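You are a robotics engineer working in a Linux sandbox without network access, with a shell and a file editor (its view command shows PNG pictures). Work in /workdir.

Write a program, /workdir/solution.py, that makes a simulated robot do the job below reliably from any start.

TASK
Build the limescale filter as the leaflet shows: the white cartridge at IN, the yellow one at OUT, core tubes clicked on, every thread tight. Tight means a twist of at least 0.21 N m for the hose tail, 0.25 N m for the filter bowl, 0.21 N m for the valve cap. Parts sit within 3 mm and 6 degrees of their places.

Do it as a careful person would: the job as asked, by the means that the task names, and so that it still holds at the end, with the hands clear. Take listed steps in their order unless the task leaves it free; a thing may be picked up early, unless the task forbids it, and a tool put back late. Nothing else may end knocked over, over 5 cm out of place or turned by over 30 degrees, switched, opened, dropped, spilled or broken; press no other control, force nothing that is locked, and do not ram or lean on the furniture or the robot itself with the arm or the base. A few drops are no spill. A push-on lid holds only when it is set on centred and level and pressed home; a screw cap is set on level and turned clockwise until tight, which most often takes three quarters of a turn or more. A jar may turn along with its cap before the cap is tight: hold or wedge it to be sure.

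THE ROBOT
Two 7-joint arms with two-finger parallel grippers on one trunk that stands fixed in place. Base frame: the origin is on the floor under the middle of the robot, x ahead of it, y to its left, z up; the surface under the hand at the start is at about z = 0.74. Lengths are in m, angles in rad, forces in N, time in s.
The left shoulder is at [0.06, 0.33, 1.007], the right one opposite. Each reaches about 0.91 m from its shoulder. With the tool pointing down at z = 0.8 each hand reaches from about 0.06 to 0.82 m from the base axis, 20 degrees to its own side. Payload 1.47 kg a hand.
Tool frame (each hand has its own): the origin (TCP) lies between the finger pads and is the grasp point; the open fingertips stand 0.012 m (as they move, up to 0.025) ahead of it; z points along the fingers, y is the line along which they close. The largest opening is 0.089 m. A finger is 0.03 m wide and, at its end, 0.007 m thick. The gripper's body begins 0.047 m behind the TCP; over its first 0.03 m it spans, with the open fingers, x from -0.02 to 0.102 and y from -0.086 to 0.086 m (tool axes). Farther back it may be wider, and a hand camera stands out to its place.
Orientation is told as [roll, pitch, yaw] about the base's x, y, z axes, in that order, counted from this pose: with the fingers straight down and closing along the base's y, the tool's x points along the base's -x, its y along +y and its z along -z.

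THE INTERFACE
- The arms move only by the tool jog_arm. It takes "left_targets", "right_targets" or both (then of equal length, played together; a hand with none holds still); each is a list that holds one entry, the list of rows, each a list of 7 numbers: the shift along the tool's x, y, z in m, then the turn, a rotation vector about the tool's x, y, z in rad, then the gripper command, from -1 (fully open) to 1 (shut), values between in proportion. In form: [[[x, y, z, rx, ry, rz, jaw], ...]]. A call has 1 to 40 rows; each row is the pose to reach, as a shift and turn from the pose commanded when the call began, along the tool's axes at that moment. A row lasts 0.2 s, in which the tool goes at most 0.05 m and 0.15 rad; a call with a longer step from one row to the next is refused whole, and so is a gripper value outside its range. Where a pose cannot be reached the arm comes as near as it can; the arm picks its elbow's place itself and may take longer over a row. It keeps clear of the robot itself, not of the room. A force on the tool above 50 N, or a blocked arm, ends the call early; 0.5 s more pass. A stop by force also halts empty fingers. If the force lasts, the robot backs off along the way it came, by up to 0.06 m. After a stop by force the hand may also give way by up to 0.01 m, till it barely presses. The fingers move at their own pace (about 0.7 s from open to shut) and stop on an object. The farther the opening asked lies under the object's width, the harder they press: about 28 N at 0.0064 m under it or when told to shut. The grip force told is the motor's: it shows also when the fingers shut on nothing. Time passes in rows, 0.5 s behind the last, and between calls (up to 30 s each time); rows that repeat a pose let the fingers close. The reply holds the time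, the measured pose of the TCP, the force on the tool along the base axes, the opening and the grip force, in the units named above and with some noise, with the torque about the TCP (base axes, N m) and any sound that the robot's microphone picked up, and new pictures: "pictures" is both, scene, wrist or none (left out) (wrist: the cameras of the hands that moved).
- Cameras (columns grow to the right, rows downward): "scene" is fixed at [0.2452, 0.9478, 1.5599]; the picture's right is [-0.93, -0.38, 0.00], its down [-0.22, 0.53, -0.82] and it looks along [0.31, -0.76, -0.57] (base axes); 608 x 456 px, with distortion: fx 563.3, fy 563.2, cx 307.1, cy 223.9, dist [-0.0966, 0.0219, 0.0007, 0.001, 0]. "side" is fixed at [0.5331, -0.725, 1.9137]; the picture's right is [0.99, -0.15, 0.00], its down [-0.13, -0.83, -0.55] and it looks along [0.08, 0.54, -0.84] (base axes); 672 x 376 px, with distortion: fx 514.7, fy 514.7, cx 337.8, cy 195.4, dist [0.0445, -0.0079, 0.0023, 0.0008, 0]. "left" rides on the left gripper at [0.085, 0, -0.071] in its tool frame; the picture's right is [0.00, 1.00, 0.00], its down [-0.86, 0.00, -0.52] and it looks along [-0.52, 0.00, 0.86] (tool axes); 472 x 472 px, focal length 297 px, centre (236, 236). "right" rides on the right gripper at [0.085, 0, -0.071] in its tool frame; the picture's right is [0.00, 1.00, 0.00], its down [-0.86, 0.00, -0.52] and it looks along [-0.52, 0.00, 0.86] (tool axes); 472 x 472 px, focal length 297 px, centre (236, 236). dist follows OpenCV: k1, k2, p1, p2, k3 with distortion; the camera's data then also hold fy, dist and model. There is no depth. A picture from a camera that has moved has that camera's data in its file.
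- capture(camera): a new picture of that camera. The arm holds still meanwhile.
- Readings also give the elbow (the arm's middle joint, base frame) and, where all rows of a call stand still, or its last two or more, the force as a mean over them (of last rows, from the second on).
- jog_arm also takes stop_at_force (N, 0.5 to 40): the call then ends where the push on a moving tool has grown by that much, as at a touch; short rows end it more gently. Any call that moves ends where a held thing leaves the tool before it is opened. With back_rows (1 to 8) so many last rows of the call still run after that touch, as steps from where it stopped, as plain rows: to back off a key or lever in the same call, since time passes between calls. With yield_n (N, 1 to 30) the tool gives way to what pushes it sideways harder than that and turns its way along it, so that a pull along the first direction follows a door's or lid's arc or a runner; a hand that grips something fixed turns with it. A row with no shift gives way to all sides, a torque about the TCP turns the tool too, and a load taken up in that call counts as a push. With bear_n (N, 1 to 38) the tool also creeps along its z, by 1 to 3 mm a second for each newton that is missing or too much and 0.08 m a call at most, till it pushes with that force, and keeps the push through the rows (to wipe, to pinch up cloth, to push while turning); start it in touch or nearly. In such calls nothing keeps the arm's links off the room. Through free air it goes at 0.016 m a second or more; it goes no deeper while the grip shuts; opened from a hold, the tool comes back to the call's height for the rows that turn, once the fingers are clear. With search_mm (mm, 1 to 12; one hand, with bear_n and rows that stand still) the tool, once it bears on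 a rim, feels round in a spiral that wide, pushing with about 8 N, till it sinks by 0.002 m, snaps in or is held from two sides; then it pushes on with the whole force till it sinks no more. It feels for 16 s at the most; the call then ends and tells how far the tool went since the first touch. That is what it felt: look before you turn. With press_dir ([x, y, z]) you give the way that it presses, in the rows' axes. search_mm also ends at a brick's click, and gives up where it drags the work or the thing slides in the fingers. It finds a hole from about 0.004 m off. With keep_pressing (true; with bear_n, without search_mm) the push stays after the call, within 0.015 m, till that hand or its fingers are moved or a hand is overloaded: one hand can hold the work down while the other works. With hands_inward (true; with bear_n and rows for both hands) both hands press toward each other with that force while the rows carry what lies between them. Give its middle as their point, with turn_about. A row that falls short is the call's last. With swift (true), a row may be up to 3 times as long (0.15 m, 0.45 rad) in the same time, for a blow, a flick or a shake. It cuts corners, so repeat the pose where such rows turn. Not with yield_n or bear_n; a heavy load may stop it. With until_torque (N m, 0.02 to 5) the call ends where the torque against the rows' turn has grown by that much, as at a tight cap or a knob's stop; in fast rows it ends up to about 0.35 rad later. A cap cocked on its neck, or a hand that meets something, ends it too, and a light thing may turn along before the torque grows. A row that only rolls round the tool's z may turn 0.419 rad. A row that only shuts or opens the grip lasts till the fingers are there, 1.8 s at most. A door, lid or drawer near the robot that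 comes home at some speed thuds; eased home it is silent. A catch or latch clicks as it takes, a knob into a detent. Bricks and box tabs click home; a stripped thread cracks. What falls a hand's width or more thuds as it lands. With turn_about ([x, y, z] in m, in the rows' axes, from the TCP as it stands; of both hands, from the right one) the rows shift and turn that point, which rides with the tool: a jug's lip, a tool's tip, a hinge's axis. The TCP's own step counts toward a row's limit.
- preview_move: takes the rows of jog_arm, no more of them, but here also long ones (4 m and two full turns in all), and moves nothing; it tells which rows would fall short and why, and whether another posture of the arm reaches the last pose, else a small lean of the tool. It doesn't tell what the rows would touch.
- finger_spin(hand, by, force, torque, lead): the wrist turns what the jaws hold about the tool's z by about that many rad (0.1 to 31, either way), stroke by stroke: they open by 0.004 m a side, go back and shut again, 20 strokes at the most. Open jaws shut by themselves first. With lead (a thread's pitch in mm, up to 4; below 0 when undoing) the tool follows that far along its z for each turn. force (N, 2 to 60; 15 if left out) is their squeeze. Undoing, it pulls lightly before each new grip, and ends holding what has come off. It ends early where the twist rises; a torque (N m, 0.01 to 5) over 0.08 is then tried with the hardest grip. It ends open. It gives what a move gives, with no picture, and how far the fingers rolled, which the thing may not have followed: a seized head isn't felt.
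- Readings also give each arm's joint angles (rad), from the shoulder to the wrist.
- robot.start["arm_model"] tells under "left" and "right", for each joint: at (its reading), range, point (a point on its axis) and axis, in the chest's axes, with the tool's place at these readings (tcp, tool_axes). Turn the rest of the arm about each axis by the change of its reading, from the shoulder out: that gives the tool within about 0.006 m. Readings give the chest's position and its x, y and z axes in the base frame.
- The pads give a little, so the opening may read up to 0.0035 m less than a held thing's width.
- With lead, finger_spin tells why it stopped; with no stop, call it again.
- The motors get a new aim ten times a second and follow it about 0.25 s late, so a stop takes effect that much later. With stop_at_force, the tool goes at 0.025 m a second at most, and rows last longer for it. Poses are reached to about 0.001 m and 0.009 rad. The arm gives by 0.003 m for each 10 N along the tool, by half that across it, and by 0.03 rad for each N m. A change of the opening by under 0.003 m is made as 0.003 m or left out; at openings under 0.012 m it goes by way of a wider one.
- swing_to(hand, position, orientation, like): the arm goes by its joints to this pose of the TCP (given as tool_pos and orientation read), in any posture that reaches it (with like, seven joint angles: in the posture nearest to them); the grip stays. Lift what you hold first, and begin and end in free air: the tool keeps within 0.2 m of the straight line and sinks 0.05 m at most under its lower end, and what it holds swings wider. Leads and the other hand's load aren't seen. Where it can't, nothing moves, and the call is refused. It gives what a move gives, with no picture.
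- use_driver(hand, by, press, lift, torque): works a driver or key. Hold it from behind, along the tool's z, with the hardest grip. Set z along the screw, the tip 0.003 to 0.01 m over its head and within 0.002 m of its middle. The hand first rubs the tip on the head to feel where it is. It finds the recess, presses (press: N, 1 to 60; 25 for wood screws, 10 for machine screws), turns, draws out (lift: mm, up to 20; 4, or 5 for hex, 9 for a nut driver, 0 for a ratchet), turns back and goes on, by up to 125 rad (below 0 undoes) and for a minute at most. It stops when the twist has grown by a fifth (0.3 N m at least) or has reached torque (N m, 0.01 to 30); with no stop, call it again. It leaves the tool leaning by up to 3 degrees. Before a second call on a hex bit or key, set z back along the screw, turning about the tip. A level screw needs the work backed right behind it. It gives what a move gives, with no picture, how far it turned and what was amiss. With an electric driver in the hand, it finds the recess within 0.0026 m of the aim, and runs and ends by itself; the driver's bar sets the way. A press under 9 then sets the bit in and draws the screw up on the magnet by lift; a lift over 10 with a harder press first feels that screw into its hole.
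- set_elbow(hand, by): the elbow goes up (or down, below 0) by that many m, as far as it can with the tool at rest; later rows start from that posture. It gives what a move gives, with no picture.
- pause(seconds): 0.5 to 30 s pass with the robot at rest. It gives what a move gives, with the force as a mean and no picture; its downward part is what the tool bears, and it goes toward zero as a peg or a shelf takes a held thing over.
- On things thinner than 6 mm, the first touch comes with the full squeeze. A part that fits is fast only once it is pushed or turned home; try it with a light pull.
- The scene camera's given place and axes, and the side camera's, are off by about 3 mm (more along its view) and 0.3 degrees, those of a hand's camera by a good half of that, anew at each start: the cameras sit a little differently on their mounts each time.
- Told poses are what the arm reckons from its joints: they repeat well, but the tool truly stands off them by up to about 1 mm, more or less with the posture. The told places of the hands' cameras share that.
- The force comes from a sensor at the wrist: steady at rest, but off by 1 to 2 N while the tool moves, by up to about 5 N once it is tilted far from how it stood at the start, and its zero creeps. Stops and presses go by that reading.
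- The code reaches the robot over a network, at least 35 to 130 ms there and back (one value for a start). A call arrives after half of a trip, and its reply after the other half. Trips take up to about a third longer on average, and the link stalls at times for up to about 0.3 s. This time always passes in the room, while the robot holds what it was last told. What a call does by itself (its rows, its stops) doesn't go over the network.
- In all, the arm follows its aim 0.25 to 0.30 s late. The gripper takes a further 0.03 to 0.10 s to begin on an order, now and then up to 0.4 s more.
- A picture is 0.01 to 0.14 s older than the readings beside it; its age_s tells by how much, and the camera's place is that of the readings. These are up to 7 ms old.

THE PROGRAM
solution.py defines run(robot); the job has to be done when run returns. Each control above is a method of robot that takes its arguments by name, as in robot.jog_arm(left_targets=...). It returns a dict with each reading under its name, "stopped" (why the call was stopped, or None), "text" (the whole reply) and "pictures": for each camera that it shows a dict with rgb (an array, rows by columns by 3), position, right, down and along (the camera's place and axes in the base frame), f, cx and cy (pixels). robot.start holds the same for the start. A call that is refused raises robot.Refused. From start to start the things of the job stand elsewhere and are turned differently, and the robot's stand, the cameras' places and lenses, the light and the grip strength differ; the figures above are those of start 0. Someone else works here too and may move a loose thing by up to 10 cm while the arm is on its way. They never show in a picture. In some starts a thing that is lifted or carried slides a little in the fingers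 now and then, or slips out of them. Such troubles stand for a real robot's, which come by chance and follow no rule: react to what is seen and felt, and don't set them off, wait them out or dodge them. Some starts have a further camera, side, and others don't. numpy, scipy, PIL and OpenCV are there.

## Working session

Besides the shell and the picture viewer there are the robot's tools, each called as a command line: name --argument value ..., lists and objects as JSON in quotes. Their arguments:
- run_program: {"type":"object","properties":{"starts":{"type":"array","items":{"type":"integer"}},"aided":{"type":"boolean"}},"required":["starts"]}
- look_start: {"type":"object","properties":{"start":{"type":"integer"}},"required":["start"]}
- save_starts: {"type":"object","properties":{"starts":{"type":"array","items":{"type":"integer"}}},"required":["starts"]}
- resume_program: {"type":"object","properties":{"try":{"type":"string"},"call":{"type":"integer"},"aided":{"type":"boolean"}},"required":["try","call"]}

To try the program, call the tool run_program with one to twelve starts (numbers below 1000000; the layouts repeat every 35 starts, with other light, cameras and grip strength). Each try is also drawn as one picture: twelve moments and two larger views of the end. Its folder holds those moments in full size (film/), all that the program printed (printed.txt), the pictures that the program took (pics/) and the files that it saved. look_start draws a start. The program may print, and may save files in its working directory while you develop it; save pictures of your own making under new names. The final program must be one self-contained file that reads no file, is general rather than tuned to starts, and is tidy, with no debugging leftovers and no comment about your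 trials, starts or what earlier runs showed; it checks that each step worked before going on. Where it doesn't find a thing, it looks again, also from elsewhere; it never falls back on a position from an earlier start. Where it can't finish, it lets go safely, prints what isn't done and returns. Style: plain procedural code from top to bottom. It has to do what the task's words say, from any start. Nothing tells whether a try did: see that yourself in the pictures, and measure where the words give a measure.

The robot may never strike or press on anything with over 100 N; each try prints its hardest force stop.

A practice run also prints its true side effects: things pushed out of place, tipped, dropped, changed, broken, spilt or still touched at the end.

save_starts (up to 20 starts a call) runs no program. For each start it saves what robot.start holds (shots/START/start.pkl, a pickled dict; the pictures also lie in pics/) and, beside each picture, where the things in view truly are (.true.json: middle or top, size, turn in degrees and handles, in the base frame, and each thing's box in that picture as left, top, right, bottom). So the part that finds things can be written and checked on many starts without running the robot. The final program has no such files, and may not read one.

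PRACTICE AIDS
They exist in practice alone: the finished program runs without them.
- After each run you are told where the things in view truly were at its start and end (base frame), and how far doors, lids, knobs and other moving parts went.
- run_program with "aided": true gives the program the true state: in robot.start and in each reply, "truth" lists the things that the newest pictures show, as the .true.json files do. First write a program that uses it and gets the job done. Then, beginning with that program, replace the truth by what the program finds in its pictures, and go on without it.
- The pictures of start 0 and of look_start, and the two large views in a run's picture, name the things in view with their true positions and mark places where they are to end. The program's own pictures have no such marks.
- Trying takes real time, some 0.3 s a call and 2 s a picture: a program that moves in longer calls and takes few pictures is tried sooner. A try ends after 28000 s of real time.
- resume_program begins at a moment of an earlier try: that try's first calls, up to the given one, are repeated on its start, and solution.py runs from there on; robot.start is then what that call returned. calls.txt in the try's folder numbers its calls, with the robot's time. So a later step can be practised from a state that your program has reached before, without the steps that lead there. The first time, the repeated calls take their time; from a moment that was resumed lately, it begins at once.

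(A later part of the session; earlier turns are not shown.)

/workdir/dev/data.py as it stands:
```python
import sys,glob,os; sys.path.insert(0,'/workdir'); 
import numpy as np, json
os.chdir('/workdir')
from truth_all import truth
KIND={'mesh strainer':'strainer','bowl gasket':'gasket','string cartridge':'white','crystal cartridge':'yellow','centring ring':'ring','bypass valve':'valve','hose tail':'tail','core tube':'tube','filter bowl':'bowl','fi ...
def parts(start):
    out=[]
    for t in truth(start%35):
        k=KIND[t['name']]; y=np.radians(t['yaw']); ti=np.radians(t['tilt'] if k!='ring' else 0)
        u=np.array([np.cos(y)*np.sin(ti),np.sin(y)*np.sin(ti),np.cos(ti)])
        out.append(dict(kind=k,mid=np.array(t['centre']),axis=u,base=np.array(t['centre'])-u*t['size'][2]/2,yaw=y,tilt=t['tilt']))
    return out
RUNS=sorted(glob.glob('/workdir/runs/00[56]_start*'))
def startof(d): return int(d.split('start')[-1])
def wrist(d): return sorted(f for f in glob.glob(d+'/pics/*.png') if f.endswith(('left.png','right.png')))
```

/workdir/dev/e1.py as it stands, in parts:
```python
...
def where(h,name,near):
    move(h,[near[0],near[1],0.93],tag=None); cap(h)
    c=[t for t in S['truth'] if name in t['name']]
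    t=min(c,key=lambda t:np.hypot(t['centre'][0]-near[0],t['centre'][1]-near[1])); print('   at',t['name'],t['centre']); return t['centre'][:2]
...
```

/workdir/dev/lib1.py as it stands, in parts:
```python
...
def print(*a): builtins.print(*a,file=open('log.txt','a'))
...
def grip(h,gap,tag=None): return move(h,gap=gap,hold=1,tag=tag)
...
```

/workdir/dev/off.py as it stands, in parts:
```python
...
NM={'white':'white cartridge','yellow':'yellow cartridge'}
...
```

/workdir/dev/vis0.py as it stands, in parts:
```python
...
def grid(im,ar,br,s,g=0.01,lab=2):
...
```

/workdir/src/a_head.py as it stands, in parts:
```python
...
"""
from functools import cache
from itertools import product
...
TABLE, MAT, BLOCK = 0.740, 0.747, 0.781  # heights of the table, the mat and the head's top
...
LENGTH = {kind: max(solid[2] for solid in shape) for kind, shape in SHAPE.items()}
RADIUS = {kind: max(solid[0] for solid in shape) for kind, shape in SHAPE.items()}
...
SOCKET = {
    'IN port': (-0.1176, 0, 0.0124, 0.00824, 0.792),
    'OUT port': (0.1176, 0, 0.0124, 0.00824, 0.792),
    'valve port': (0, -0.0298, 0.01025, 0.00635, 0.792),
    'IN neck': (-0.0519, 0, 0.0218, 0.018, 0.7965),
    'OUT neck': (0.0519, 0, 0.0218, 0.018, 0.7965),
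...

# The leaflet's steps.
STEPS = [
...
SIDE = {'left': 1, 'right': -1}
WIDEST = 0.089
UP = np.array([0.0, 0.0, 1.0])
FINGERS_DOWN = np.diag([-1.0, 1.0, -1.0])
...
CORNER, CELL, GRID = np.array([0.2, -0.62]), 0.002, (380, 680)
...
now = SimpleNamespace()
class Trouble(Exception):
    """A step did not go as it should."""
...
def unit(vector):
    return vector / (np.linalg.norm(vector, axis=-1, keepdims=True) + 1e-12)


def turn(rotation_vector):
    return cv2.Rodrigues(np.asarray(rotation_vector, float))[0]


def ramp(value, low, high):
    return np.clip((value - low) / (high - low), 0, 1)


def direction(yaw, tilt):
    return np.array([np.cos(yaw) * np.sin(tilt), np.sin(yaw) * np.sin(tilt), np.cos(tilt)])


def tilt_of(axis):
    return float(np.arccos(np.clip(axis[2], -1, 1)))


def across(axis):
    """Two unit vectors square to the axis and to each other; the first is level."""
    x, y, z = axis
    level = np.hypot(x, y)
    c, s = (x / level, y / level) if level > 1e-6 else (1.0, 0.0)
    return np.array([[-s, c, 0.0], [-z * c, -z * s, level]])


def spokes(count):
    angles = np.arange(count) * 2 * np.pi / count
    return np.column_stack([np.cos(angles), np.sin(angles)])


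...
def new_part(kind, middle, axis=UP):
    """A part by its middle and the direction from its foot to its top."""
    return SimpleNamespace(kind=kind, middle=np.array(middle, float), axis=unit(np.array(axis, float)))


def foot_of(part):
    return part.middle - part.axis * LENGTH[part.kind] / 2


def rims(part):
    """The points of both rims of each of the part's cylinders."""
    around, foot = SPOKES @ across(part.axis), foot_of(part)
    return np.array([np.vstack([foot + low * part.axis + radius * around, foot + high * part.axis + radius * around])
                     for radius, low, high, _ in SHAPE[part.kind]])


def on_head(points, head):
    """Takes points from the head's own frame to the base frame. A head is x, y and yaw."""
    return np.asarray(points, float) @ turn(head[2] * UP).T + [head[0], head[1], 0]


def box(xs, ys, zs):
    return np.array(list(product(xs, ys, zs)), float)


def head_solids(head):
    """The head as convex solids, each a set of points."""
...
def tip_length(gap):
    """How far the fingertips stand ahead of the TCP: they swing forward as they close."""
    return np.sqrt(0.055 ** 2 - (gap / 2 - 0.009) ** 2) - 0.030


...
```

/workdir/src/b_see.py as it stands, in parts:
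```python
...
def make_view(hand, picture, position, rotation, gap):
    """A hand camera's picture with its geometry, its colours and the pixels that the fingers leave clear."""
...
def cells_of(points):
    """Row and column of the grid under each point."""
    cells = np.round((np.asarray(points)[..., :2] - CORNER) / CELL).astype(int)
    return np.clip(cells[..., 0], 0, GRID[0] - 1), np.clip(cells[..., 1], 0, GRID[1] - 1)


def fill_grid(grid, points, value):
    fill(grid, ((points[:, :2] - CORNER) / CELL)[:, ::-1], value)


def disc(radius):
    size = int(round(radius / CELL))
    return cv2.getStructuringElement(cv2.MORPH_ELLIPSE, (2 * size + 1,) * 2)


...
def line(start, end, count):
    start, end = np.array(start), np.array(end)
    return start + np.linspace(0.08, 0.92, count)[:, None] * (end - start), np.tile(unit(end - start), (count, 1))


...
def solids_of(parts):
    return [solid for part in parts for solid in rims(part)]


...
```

```bash
cd /workdir; cat > src/c_move.py <<'E'
# ---------------------------------------------------------------- moving the arms


def command(name, **arguments):
    try:
        now.reply = getattr(now.robot, name)(**arguments)
    except now.robot.Refused as refusal:
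        raise Trouble(f'{name} was refused: {refusal}') from refusal
    return now.reply


def reading(hand, name):
    return np.array(now.reply[f'{hand}_{name}'], float)


def pose(hand):
    """The TCP's place and the tool's axes."""
    return reading(hand, 'tool_pos'), Rotation.from_euler('xyz', reading(hand, 'orientation')).as_matrix() @ FINGERS_DOWN


def shoulder(hand):
    return np.array([0.06, 0.33 * SIDE[hand], 1.007])


def bearing(hand, point):
    """The direction from the shoulder to the point, seen from above."""
    offset = point - shoulder(hand)
    return np.arctan2(offset[..., 1], offset[..., 0])


def tool_axes(yaw, lean=(0, 0)):
    """The tool with its fingers down, turned by yaw and then leant about a level axis."""
    return turn([*lean, 0]) @ turn(yaw * UP) @ FINGERS_DOWN


def yaw_and_lean(axes):
    lean = unit(np.cross(axes[:, 2], UP)) * tilt_of(-axes[:, 2])
    level = turn(-lean) @ axes @ FINGERS_DOWN
    return np.arctan2(level[1, 0], level[0, 0]), lean[:2]


def winding(hand, point, yaw):
    """How far the last joint is wound from its stop, where the camera faces the shoulder."""
    return (SIDE[hand] * (yaw - bearing(hand, point))) % (2 * np.pi)


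def wound(hand, point, amount):
    """The upright tool at this point with its last joint wound by that much."""
    return np.array(point, float), tool_axes(bearing(hand, np.array(point)) + SIDE[hand] * amount)


def wrist(hand, points, axes):
    """Where the forearm ends when the TCP is at these points."""
    flange = points - 0.247 * axes[:, 2]
    back = (shoulder(hand) - flange) * [1, 1, 0]
    return flange + 0.076 * unit(back - (back @ axes[:, 2])[..., None] * axes[:, 2])


def spare_reach(hand, points, axes=FINGERS_DOWN):
    return 0.649 - np.linalg.norm(wrist(hand, points, axes) - shoulder(hand), axis=-1)


def rows_for(hand, poses):
    """The poses as shifts and turns from the tool's present pose, with the gripper's command."""
    point, axes = pose(hand)
    jaw = float(np.clip(1 - 2 * now.opening[hand] / WIDEST, -1, 1))
    return [[*map(float, axes.T @ (to_point - point)), *map(float, Rotation.from_matrix(axes.T @ to_axes).as_rotvec()), jaw]
            for to_point, to_axes in poses]


def jog(rows, **options):
    """Plays each hand's rows; tells whether the call was stopped early."""
    stopped = command('jog_arm', **{f'{hand}_targets': [rows[hand]] for hand in rows}, **options)['stopped']
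    if stopped and 'left the tool' in stopped:
        raise Trouble('the part slipped out of the fingers')
    return bool(stopped)


def between(start, goal, step=0.04, angle=0.125):
    """Poses on the straight line to the goal, a row apart."""
    rotation = Rotation.from_matrix(goal[1] @ start[1].T).as_rotvec()
    count = int(max(np.linalg.norm(goal[0] - start[0]) / step, np.linalg.norm(rotation) / angle)) + 1
    return [(start[0] + share * (goal[0] - start[0]), turn(share * rotation) @ start[1])
            for share in np.arange(1, count + 1) / count]


def follow(paths):
    """Takes each hand along its poses through free air."""
    for first in range(0, max(map(len, paths.values())), 22):
        last = min(first + 22, max(map(len, paths.values())))
        pieces = {hand: [path[min(row, len(path) - 1)] for row in range(first, last)] for hand, path in paths.items()}
        if jog({hand: rows_for(hand, piece) for hand, piece in pieces.items()}):
            raise Trouble(f'the arm was stopped: {now.reply["stopped"]}')
        for hand, piece in pieces.items():
            if np.abs(rows_for(hand, piece[-1:])[0][:6] / np.repeat([0.006, 0.04], 3)).max() > 1:
                raise Trouble(f'the {hand} hand did not get where it was sent')


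def shift(hand, offset, step=0.04):
    point, axes = pose(hand)
    follow({hand: between((point, axes), (point + offset, axes), step)})


def feel(hand, offset, force):
    """Moves slowly by the offset; tells whether something stopped the hand."""
    point, axes = pose(hand)
    step = max(0.003, np.linalg.norm(offset) / 20)
    return jog({hand: rows_for(hand, between((point, axes), (point + offset, axes), step))}, stop_at_force=force)


def stay(hand, rows, **options):
    return jog({hand: rows_for(hand, [pose(hand)] * rows)}, **options)


def set_opening(hand, opening):
    """Moves the fingers; returns the gap that they come to."""
    now.opening[hand] = min(opening, WIDEST)
    stay(hand, 2)
    return float(reading(hand, 'finger_gap'))


def look(hand):
    picture = now.robot.capture(camera=hand)['pictures'][hand]
    return make_view(hand, picture, *pose(hand), float(reading(hand, 'finger_gap')))


# ---------------------------------------------------------------- keeping clear


@cache
def hand_points(gap):
    """Points of the hand in the tool frame and the room that each needs under it; the fingertips come first."""
    tip, pad, wide = tip_length(gap), gap / 2, [-0.0145, 0, 0.0145]
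    finger = np.vstack([box(wide, [pad, pad + 0.007], [tip]), box([-0.009, 0.009], [pad + 0.014], [tip - 0.010])])
    link = np.vstack([box(wide[::2], [pad, pad + 0.014], [tip - 0.022]), box(wide, [pad, pad + 0.021], [tip - 0.038]),
                      box(wide[::2], [pad + 0.031], [-0.040]), box(wide, [max(pad + 0.042, 0.062)], [-0.060])])
    sides = np.linspace(-0.053, 0.053, 6)
    body = [box([-0.022, 0, 0.022], sides, [-0.047]), box([-0.031, 0.031], sides, [-0.1]),
            box([-0.0375, 0.0375], sides, [-0.125, -0.15]), box([-0.058, -0.04], [-0.025, 0, 0.025], [-0.075, -0.115]),
            box([0.072, 0.088, 0.104], [-0.016, 0, 0.016], [-0.06]), box([0.106], [-0.016, 0.016], [-0.078, -0.095])]
    body += [np.column_stack([0.042 * spokes(10), np.full(10, -back)]) for back in (0.18, 0.21, 0.24, 0.27, 0.3)]
    points = np.vstack([finger, finger * [1, -1, 1], link, link * [1, -1, 1], *body])
    return points, np.where(np.arange(len(points)) < 2 * len(finger), 0.0012, 0.005)


def seated(kind, socket):
    """The part as it sits when it is fitted."""
    x, y, *_ = SOCKET[socket]
    return new_part(kind, on_head([x, y, FITTING[kind].seat + LENGTH[kind] / 2], now.head))


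def surroundings(but=None):
    """The solids of the head and of all parts except one."""
    parts = [part for part in now.loose if part is not but] + [seated(*step) for step in now.fitted]
    return head_solids(now.head) + solids_of(parts)


def height_map(but=None):
    """How high things rise over each cell of the grid."""
    heights = (now.floor + now.clutter).astype(np.float32)
    for solid in surroundings(but):
        top = np.zeros(GRID, np.float32)
        fill_grid(top, solid, float(solid[:, 2].max()))
        heights = np.maximum(heights, top)
    return heights


def clearance(heights, hand, points, axes, gap, load=None):
    """For the tool at each of these points: the least height of hand, wrist and load over what is below."""
    local, room = hand_points(round(gap, 3))
    if load is not None:
        local, room = np.vstack([local, load]), np.append(room, np.zeros(len(load)))
    body = points[..., None, :] + local @ axes.T
    joint = wrist(hand, points, axes)[..., None, :]
    forearm = joint + unit(shoulder(hand) - joint) * np.linspace(-0.03, 0.12, 6)[:, None]
    forearm = np.concatenate([forearm + offset for offset in box([-0.025, 0.025], [-0.025, 0.025], [-0.045])], axis=-2)
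    return np.minimum((body[..., 2] - room - heights[cells_of(body)]).min(axis=-1),
                      (forearm[..., 2] - heights[cells_of(forearm)]).min(axis=-1))


def way(hand, start, goal):
    """Poses up, across and down to the goal, no higher than needed, without winding the wrist past its stop."""
    (yaw, lean), (goal_yaw, goal_lean) = yaw_and_lean(start[1]), yaw_and_lean(goal[1])
    amount = winding(hand, start[0], yaw)
    amount += 2 * np.pi * np.round((reading(hand, 'joint angles')[6] + np.pi - amount) / (2 * np.pi))
    yaw, goal_yaw = (bearing(hand, point) + SIDE[hand] * value
                     for point, value in ((start[0], amount), (goal[0], winding(hand, goal[0], goal_yaw))))
    count = int(max(np.linalg.norm(goal[0] - start[0]) / 0.038,
                    np.hypot(goal_yaw - yaw, np.linalg.norm(goal_lean - lean)) / 0.115)) + 1
    poses = [(start[0] + share * (goal[0] - start[0]),
              tool_axes(yaw + share * (goal_yaw - yaw), lean + share * (goal_lean - lean)))
             for share in np.linspace(0, 1, 4 * count + 1)]
    heights = cv2.dilate(height_map(), disc(0.012))
    load = None if now.held[hand] is None else rims(now.held[hand]).reshape(-1, 3)
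    gaps = float(reading(hand, 'finger_gap')), now.opening[hand] if load is None else 0.02
    needed = np.array([point[2] + max(0, 0.012 - min(clearance(heights, hand, point, axes, gap, load) for gap in gaps))
                       for point, axes in poses])
    needed = ndimage.maximum_filter1d(needed, 9, mode='nearest')[::4]
    needed = np.minimum(np.maximum.accumulate(needed), np.maximum.accumulate(needed[::-1])[::-1])
    corners = [start] + [(np.append(point[:2], z), axes) for (point, axes), z in zip(poses[::4], needed)] + [goal]
    return [step for before, after in zip(corners, corners[1:]) for step in between(before, after, 0.045, 0.14)
            if np.abs(after[0] - before[0]).max() + np.abs(after[1] - before[1]).max() > 1e-4] or [goal]


def parking(hand):
    return wound(hand, [0.32, 0.47 * SIDE[hand], 1.0], 1.0)


def make_way_for(hand):
    """Parks the other hand at its side."""
    for other in set(SIDE) - {hand}:
        if np.linalg.norm(pose(other)[0] - parking(other)[0]) > 0.02:
            follow({other: way(other, pose(other), parking(other))})


def travel(hand, goal):
    make_way_for(hand)
    follow({hand: way(hand, pose(hand), goal)})


def reachable(hand, goals):
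    """Asks the arm whether it gets to the first pose by the usual way, and from there to the others."""
    path = way(hand, pose(hand), goals[0])
    poses = path[::-(len(path) // 14 + 1)][::-1] + goals[1:]
    make_way_for(hand)
    try:
        answer = now.robot.preview_move(**{f'{hand}_targets': [rows_for(hand, poses)]})
    except now.robot.Refused:
        return False
    return 'fall short' not in answer['text']


E
cat > src/d_plan.py <<'E'
# ---------------------------------------------------------------- choosing grips and places


def grip_width(kind):
    return 0.0108 if kind == 'gasket' else 2 * FITTING[kind].grip[0]


def open_width(kind):
    return grip_width(kind) + (0.012 if kind == 'gasket' else 0.016)


def up_in_tool(slant):
    """A direction in the tool frame that slants from the fingers' line toward the camera."""
    return np.array([np.sin(slant), 0, -np.cos(slant)])


def ways_down(part):
    """How a part held like this (tool frame) can be set down, the best first.

    Each is a merit, the tool's slant, and how far the hand then stays above the part's lowest point.
    """
    slant = np.arctan2(part.axis[0], -part.axis[2])
    local, room = hand_points(round(open_width(part.kind), 3))
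    options = [(3 - 4 * left, slant - np.sign(slant) * left)
               for left in np.arange(0, min(FITTING[part.kind].rights_itself, abs(slant)) + 1e-6, 0.07)]
    options.append((0, slant - np.copysign(np.pi / 2, slant)))
    return [(merit - 0.3 * abs(lean), lean,
             (local @ up_in_tool(lean) - room).min() - (rims(part) @ up_in_tool(lean)).min())
            for merit, lean in options if -1.06 < -lean < 1.06]


@cache
def holds(kind, straight):
    """Ways to hold a part, by its slant in the fingers: its axis, its middles (tool frame) and their merits."""
    tip = tip_length(grip_width(kind))
    usual = np.array([0, 0, tip + FITTING[kind].tips - LENGTH[kind] / 2])
    if kind == 'gasket':
        return [(-UP, usual + box([0], [-0.0226, 0.0226], [0]), np.full(2, 3.0))]
    if straight:
        return [(-UP, usual[None], np.array([3.0]))]
    _, low, high = FITTING[kind].grip
    found = []
    for slant in np.radians(np.arange(-172.5, 180.1, 7.5)):
        axis, middles = up_in_tool(slant), box(np.arange(-0.04, 0.0401, 0.0015), [0], np.arange(-0.05, 0.04, 0.0015) + tip)
        spine = middles[:, None] + (np.linspace(low, high, 31)[:, None] - LENGTH[kind] / 2) * axis
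        on_pad = (np.abs(spine[..., 0]) < 0.0135) & (spine[..., 2] < tip - 0.001) & (spine[..., 2] > tip - 0.033)
        contact = on_pad.mean(axis=1) * (high - low)
        centred = new_part(kind, [0, 0, 0], axis)
        merits = np.full(len(middles), -np.inf)
        for merit, lean, room in ways_down(centred):
            merits = np.maximum(merits, np.where(room - middles @ up_in_tool(lean) > 0.0005, merit, -np.inf))
        depth = np.minimum(tip - spine[..., 2], 0.0145 - np.abs(spine[..., 0])).max(axis=1)
        merits += 1.5 * ramp(contact / min(high - low, 0.022), 0, 0.8) + ramp(depth, 0, 0.007) - 8 * np.linalg.norm(middles - [0, 0, tip - 0.012], axis=1)
        good = (contact > min(0.3 * (high - low), 0.012)) & (middles[:, 2] + rims(centred)[..., 2].min() > -0.03)
        good &= np.isfinite(merits)
        if good.any():
            order = np.flatnonzero(good)[np.argsort(-merits[good])]
            found.append((axis, middles[order], merits[order]))
    return found


def ease_of(hand, points, axes, gap, maps, lift):
    """How well the hand does at these points for room, reach and winding: 0 at best, minus infinity if not at all."""
    tight, roomy = maps
    reach = np.minimum(spare_reach(hand, points, axes), spare_reach(hand, points + lift * UP, axes))
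    amount = np.abs(winding(hand, points, yaw_and_lean(axes)[0]) - np.pi)
    possible = (clearance(tight, hand, points, axes, gap) > 0) & (reach > 0.003) & (amount < 2.55)
    crowding = sum(clearance(heights, hand, points, axes, gap) < 0 for heights in roomy)
    return np.where(possible, -0.4 * crowding - ramp(reach, 0.03, 0) - 0.6 * ramp(amount, 2.0, 2.6)
                    - ramp(reach, 0.3, 0.45), -np.inf)


def clearance_maps(but=None):
    """Height maps widened by the least margin, and by more comfortable ones."""
    heights = height_map(but)
    return cv2.dilate(heights, disc(0.002)), [cv2.dilate(heights, disc(margin)) for margin in (0.006, 0.012, 0.02)]


def approach(part, axes):
    """The offset from a grip to where the fingers are clear above the part, square to their closing line."""
    heading = unit(UP - axes[2, 1] * axes[:, 1])
    return heading * (np.ptp(rims(part) @ heading) * 0.65 + 0.025)


def grips(part, hands, straight):
    """Ways for these hands to take the part, the best first: merit, hand, pose, and the part in the tool frame."""
    maps, gap, found = clearance_maps(part), open_width(part.kind), []
    if part.kind == 'gasket':
        maps = maps[0] - 0.001, [heights - 0.001 for heights in maps[1]]
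    tips = hand_points(round(gap, 3))[0][:16]
    closings = spokes(32) @ across(part.axis)
    for (axis, middles, merits), closing in product(holds(part.kind, straight), closings[np.abs(closings[:, 2]) < 0.6]):
        axes = (np.column_stack([part.axis, closing, np.cross(part.axis, closing)])
                @ np.array([axis, [0, 1, 0], np.cross(axis, [0, 1, 0])]))
        lean = tilt_of(-axes[:, 2])
        if lean > 1.06:
            continue
        points = part.middle - middles @ axes.T
        ends = points[:, None] + tips @ axes.T
        free = np.flatnonzero((ends[..., 2] - maps[0][cells_of(ends)]).min(axis=1) > 0.0012)
        chosen = free[np.unique(np.geomspace(1, len(free), 10).astype(int)) - 1] if len(free) else free
        for hand in hands if len(chosen) else ():
            back = approach(part, axes)
            merit = merits[chosen] + ease_of(hand, points[chosen], axes, gap, maps, back[2] + 0.025)
            for share in 0.3, 0.6, 1:
                merit[clearance(maps[0], hand, points[chosen] + share * back, axes, gap) < 0] = -np.inf
            best = merit.argmax()
            if np.isfinite(merit[best]):
                found.append((merit[best] - 0.5 * lean - 2 * abs(closing[2]), hand, (points[chosen[best]], axes),
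                              new_part(part.kind, middles[chosen[best]], axis)))
    return sorted(found, key=lambda grip: -grip[0])


def hands_for(kind, socket, head, spare=0.004):
    """The hands that reach the socket with this part from straight above."""
    return [hand for hand in SIDE if reach_to(hand, kind, socket, head) > spare]


def reach_to(hand, kind, socket, head):
    x, y, *_ = SOCKET[socket]
    fitting = FITTING[kind]
    return spare_reach(hand, on_head([x, y, max(fitting.gates[0], 0.82) + fitting.tips + 0.045], head))


def places(hand, users):
    """Where and how the held part can be set down on the bare table for one of the users, the best first."""
    held, maps = now.held[hand], clearance_maps()
    _, lean, _ = max(ways_down(held), key=lambda option: option[0] + 1000 * min(option[2], 0))
    up = up_in_tool(lean)
    standing = up @ held.axis > 0.7
    room = ndimage.distance_transform_edt((now.bare > 0) & (maps[0] < TABLE + 0.001)) * CELL
    room = room[::8, ::8] - (RADIUS[held.kind] if standing else np.hypot(RADIUS[held.kind], LENGTH[held.kind] / 2))
    spots = CORNER + 8 * CELL * np.argwhere(room > 0.012)
    spots = np.column_stack([spots, np.full(len(spots), TABLE + held.middle @ up - (rims(held) @ up).min())])
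    above = spots + 0.12 * UP
    merits = (2 * ramp(room[room > 0.012], 0.01, 0.055) - 2 * ramp(spots[:, 0], 0.40, 0.32)
              + 0.5 * (np.minimum(*[spare_reach(user, above) for user in SIDE]) > 0.02)
              + 5 * (np.max([spare_reach(user, above) for user in users], axis=0) > 0.02)
              - np.linalg.norm(spots - pose(hand)[0], axis=1))
    found = []
    for yaw in np.arange(16) * np.pi / 8:
        axes = tool_axes(yaw) @ turn([0, lean, 0])
        points = spots - axes @ held.middle
        merit = merits + ease_of(hand, points + 0.001 * UP, axes, open_width(held.kind), maps, 0.06)
        if not standing:  # across the arm's line it is easiest to take up again
            merit -= 1.5 * np.abs(unit(spots - shoulder(hand)) @ axes @ held.axis)
        found += [(merit[best], (points[best], axes)) for best in np.argsort(-merit)[:2] if np.isfinite(merit[best])]
    return [goal for _, goal in sorted(found, key=lambda place: -place[0])]


def poses_over(hand, kind, socket):
    """Poses of the hand that hold the part straight in its seat, the best first."""
    held, part, maps = now.held[hand], seated(kind, socket), clearance_maps()
    if kind == 'gasket':
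        part.middle[2] = SOCKET[socket][4] + 0.005
    found = []
    for yaw in np.arange(32) * np.pi / 16:
        axes = tool_axes(yaw)
        point = part.middle - axes @ held.middle
        lift = max(FITTING[kind].gates[0] - foot_of(part)[2], 0) + 0.02
        merit = ease_of(hand, point + 0.001 * UP, axes, grip_width(kind) + 0.01, maps, lift)
        roll = abs(winding(hand, point, yaw) - np.pi - reading(hand, 'joint angles')[6])
        found += [(merit - 0.05 * roll, (point, axes))] * bool(np.isfinite(merit))
    return [goal for _, goal in sorted(found, key=lambda place: -place[0])]


E
python3 - <<'E'
s=open('/workdir/src/a_head.py').read()
s=s.replace("""# The leaflet's steps.""","""# How each part is fitted.
#   grip: the radius at which the pads hold it, and from where to where along it
#   tips: how high the fingertips are above its foot in the straight grip
#   gates: the heights at which its foot has to be lined up on the way down
#   stop, seat: the height of its foot where it first comes to rest, and in the end
#   rights_itself: the lean from which it safely drops onto its foot
Fitting = namedtuple('Fitting', 'grip tips gates stop seat rights_itself')
FITTING = {
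    'valve': Fitting((0.0059, 0.001, 0.023), 0.014, [0.792], BLOCK, BLOCK, 0.21),
    'strainer': Fitting((0.008, 0.001, 0.023), 0.014, [0.792], BLOCK, BLOCK, 0.28),
    'cap': Fitting((0.014, 0.001, 0.024), 0.007, [0.805], 0.7875, 0.782, 0.35),
    'tail': Fitting((0.0156, 0.001, 0.024), 0.007, [0.804], 0.7875, 0.782, 0.42),
    'gasket': Fitting(None, 0.0007, [0.7965], 0.7958, BLOCK, 0),
    'tube': Fitting((0.007, 0.002, 0.073), 0.045, [0.7935], 0.7825, BLOCK, 0),
    'white cartridge': Fitting((0.0173, 0.002, 0.062), 0.036, [0.856], BLOCK, BLOCK, 0.07),
    'yellow cartridge': Fitting((0.0173, 0.002, 0.062), 0.036, [0.856], BLOCK, BLOCK, 0.07),
    'ring': Fitting((0.020, 0.001, 0.011), 0.002, [0.856], 0.845, 0.845, 0.35),
    'bowl': Fitting((0.026, 0.018, 0.076), 0.045, [0.857, 0.7965], 0.794, 0.785, 0.14),
}

# Threads: the pitch in mm, and the twist that the task calls tight.
THREAD = {'cap': (1.8, 0.21), 'tail': (1.8, 0.21), 'bowl': (3.0, 0.25)}

# The leaflet's steps.""").replace("from functools","from collections import namedtuple\nfrom functools")
open('/workdir/src/a_head.py','w').write(s)
E
cat > dev/t8.py <<'E'
from off import *
rng=np.random.default_rng(int(sys.argv[1]))
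def world(s):
    T=parts(s); H=[p for p in T if p['kind']=='head'][0]; g=[p for p in T if p['kind']=='gasket']
    x0=g[0]['mid'][0]+0.011; y0=(g[0]['mid'][1]+g[1]['mid'][1])/2
    now.head=np.array([*(H['mid'][:2]+0.004*np.array([-np.sin(H['yaw']),np.cos(H['yaw'])])),H['yaw']])
    X,Y=np.indices(GRID)*CELL+CORNER[:,None,None]
    board=(X>x0-0.162)&(X<x0+0.122)&(abs(Y-y0)<0.36); now.floor=np.where(board,MAT,TABLE)
    now.clutter=np.clip(2.5*(X-x0-0.13),0,1)*(Y>y0-0.12)*(Y<y0+0.31)+np.clip(2.5*np.minimum(Y-y0-0.37,X-x0+0.09),0,1)
    now.bare=((~board)&(now.clutter==0)&(X>0.3)&(Y>y0-0.56)&(X-(Y-y0)<x0+0.47)).astype(np.uint8)
    now.loose=[new_part(NM.get(t['kind'],t['kind']),t['mid'],t['axis'] if t['tilt']<45 or rng.random()<0 else direction(rng.random()*6.28,np.radians(t['tilt']))) for t in T if t['kind']!='head']; now.fitted=[]
    now.held={'left':None,'right':None}
    now.reply={h+'_'+k:v for h in SIDE for k,v in dict(tool_pos=[0.32,0.47*SIDE[h],1],orientation=[0,0,0],finger_gap=0.089).items()}
    for h in SIDE: now.reply[h+'_joint angles']=[0]*7
if __name__=='__main__':
  for s in range(35):
    world(s); o=f'{s:2d}'; t0=time.time()
    for p in list(now.loose):
        if tilt_of(p.axis)<0.07:
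            if not grips(p,list(SIDE),True):
                G=grips(p,list(SIDE),False); o+=f' [{p.kind[:3]} far {np.degrees(tilt_of(-G[0][2][1][:,2])) if G else -1:.0f}]'
            continue
        if p.kind=='ring': 
            if not grips(p,list(SIDE),False): o+=' !!ring'
            continue
        G=grips(p,list(SIDE),False)
        if not G: o+=f' !!{p.kind[:3]}{(p.middle[:2]*1000).round()}'; continue
        m,h,(q,A),held=G[0]; now.held[h]=held; now.loose=[x for x in now.loose if x is not p]; W=places(h,list(SIDE)); now.loose.append(p); now.held[h]=None
        if not W: o+=' !!noplace'; continue
        B=W[0][1]; o+=f" {p.kind[:3]}{h[0]}:{m:.1f} {np.degrees(tilt_of(-A[:,2]))*np.sign(A[2,0]):.0f}({np.degrees(np.arcsin(abs(A[2,1]))):.0f})>{np.degrees(tilt_of(-B[:,2]))*np.sign(B[2,0]):.0f}/{np.degrees(tilt_of(B@held.axis)):.0f}"
    print(o,'%.0fs'%(time.time()-t0))
E
cd dev; OMP_NUM_THREADS=1 python3 t8.py 0
```

```text
 0 bowr:4.3 33(11)>-60/0 [bow far 8] tair:4.4 -23(0)>59/8 tail:4.5 -30(0)>60/0 9s
 1 bowr:4.9 -31(0)>60/0 tair:4.5 -30(0)>60/0 tail:4.9 -30(0)>60/0 4s
 2 bowr:2.3 7(0)>15/90 tail:3.5 -37(22)>60/0 3s
 3 bowr:4.9 32(0)>-52/0 tail:4.7 60(0)>-30/0 tail:3.0 -43(0)>59/8 5s
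 4 !!val[521. -56.] bowr:4.8 40(0)>-53/0 [bow far 8] tair:3.3 -30(0)>60/0 tail:4.9 -30(0)>60/0 8s
 5 bowl:4.7 31(0)>-60/0 bowl:4.8 39(0)>-52/0 tair:3.9 58(0)>-40/12 tail:4.9 -30(0)>60/0 6s
 6 bowl:4.3 33(11)>-60/0 tair:2.5 -30(0)>60/0 tair:3.5 -30(0)>60/0 4s
 7 bowr:3.6 -31(22)>59/8 tail:4.1 -30(0)>60/0 tail:3.7 -30(0)>60/0 6s
 8 bowr:1.7 40(34)>-59/8 bowl:2.3 14(0)>15/90 tail:4.6 45(0)>-41/4 5s
 9 bowr:4.7 31(0)>-60/0 bowl:2.3 14(0)>15/90 tail:3.5 60(0)>-30/0 tail:4.1 -32(11)>60/0 6s
10 bowr:4.9 31(0)>-52/0 tair:2.5 -35(0)>59/16 tail:4.0 38(0)>-40/12 strr:2.0 45(0)>-33/12 6s
11 bowr:2.5 -1(0)>0/90 bowl:4.3 31(0)>-60/0 tail:3.3 -19(11)>59/16 tail:4.3 45(0)>-41/4 5s
12 bowr:4.7 31(0)>-60/0 [bow far 8] tair:3.3 -35(0)>59/16 tail:4.9 -30(0)>60/0 strr:1.5 38(0)>-36/16 9s
13 bowr:4.9 -31(0)>60/0 bowl:2.3 7(0)>8/90 tair:4.5 -30(0)>60/0 tair:4.6 53(0)>-38/0 6s
14 bowr:2.0 7(0)>8/90 tair:4.1 -32(11)>60/0 tair:4.9 -30(0)>60/0 5s
15 bowr:3.9 -26(11)>59/8 [bow far 8] tair:4.7 60(0)>-30/0 tail:4.4 -23(0)>59/8 [whi far 15] 10s
16 bowr:4.6 -30(0)>60/0 tair:2.5 -35(0)>59/16 tail:4.9 -30(0)>60/0 strr:2.2 45(0)>-41/4 5s
17 bowr:2.2 15(0)>23/90 bowl:2.3 14(0)>15/90 tair:3.7 -42(0)>59/8 tair:4.6 53(0)>-38/0 6s
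18 bowl:4.0 -38(22)>60/0 tail:3.2 50(0)>-44/16 tair:4.9 -30(0)>60/0 5s
19 bowr:4.8 30(0)>-60/0 tail:4.5 -30(0)>60/0 tair:4.9 -30(0)>60/0 5s
20 bowr:4.8 39(0)>-52/0 tair:4.9 -30(0)>60/0 tair:4.6 53(0)>-38/0 6s
21 bowr:2.2 14(0)>15/90 tair:4.4 -23(0)>59/8 tail:4.0 -23(0)>59/8 5s
22 bowr:3.3 -32(22)>59/8 [bow far 8] tair:3.8 -23(0)>59/8 tail:4.9 -30(0)>60/0 strl:2.0 -38(0)>44/8 8s
23 bowr:2.0 29(0)>23/90 bowl:2.4 7(0)>8/90 tair:2.9 -23(0)>59/8 tail:3.3 -35(0)>59/16 [whi far 8] 10s
24 bowr:4.0 33(11)>-60/0 [bow far 8] tail:4.9 -30(0)>60/0 8s
25 bowr:4.4 39(0)>-53/0 bowl:2.3 14(0)>15/90 tail:3.7 -32(11)>60/0 tail:3.6 -30(0)>60/0 7s
26 bowr:2.4 5(0)>8/90 tail:3.5 -44(11)>59/8 5s
27 bowr:3.6 -31(22)>60/0 [bow far 8] tair:4.6 60(0)>-30/0 tail:4.2 45(0)>-41/4 8s
28 valr:0.6 0(0)>0/90 bowr:4.9 31(0)>-53/0 bowl:4.7 31(0)>-60/0 tail:4.6 45(0)>-41/4 tair:4.7 60(0)>-30/0 7s
29 bowr:4.9 -31(0)>60/0 bowl:3.6 -31(0)>60/0 tail:4.7 60(0)>-30/0 tail:2.9 38(0)>-40/12 6s
30 vall:2.2 60(0)>-30/0 bowr:2.3 14(0)>23/90 tair:3.5 -23(0)>59/8 tail:4.1 60(0)>-30/0 6s
31 bowr:4.6 -39(0)>52/0 bowl:3.3 38(22)>-56/4 tair:2.3 30(0)>-44/16 tair:3.9 58(0)>-40/12 8s
32 bowl:3.5 -25(11)>59/8 tair:2.8 -23(0)>59/8 tail:4.9 -30(0)>60/0 7s
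33 bowl:2.4 32(22)>-59/8 tair:4.2 45(0)>-41/4 tair:4.9 -30(0)>60/0 6s
34 bowr:4.5 -34(11)>60/0 tail:3.6 58(0)>-40/12 tair:3.8 45(0)>-41/4 6s
```

```bash
cd /workdir; ls; ls src dev; wc -l src/*
```

```text
dev
pics
runs
shots
solution.py
src
start0
truth_all.py
dev:
__pycache__
all3.sh
cls.py
colstat.py
colstat2.py
data.py
e1.py
fit0.py
headfit.py
k0.npy
last.sh
lib0.py
lib1.py
mont.py
off.py
old
partfit.py
t1.py
t2.py
t3.py
t4.py
t5.py
t6.py
t7.py
t8.py
vis0.py

src:
a_head.py
b_see.py
c_move.py
d_plan.py
  188 src/a_head.py
  493 src/b_see.py
  232 src/c_move.py
  166 src/d_plan.py
 1079 total
```

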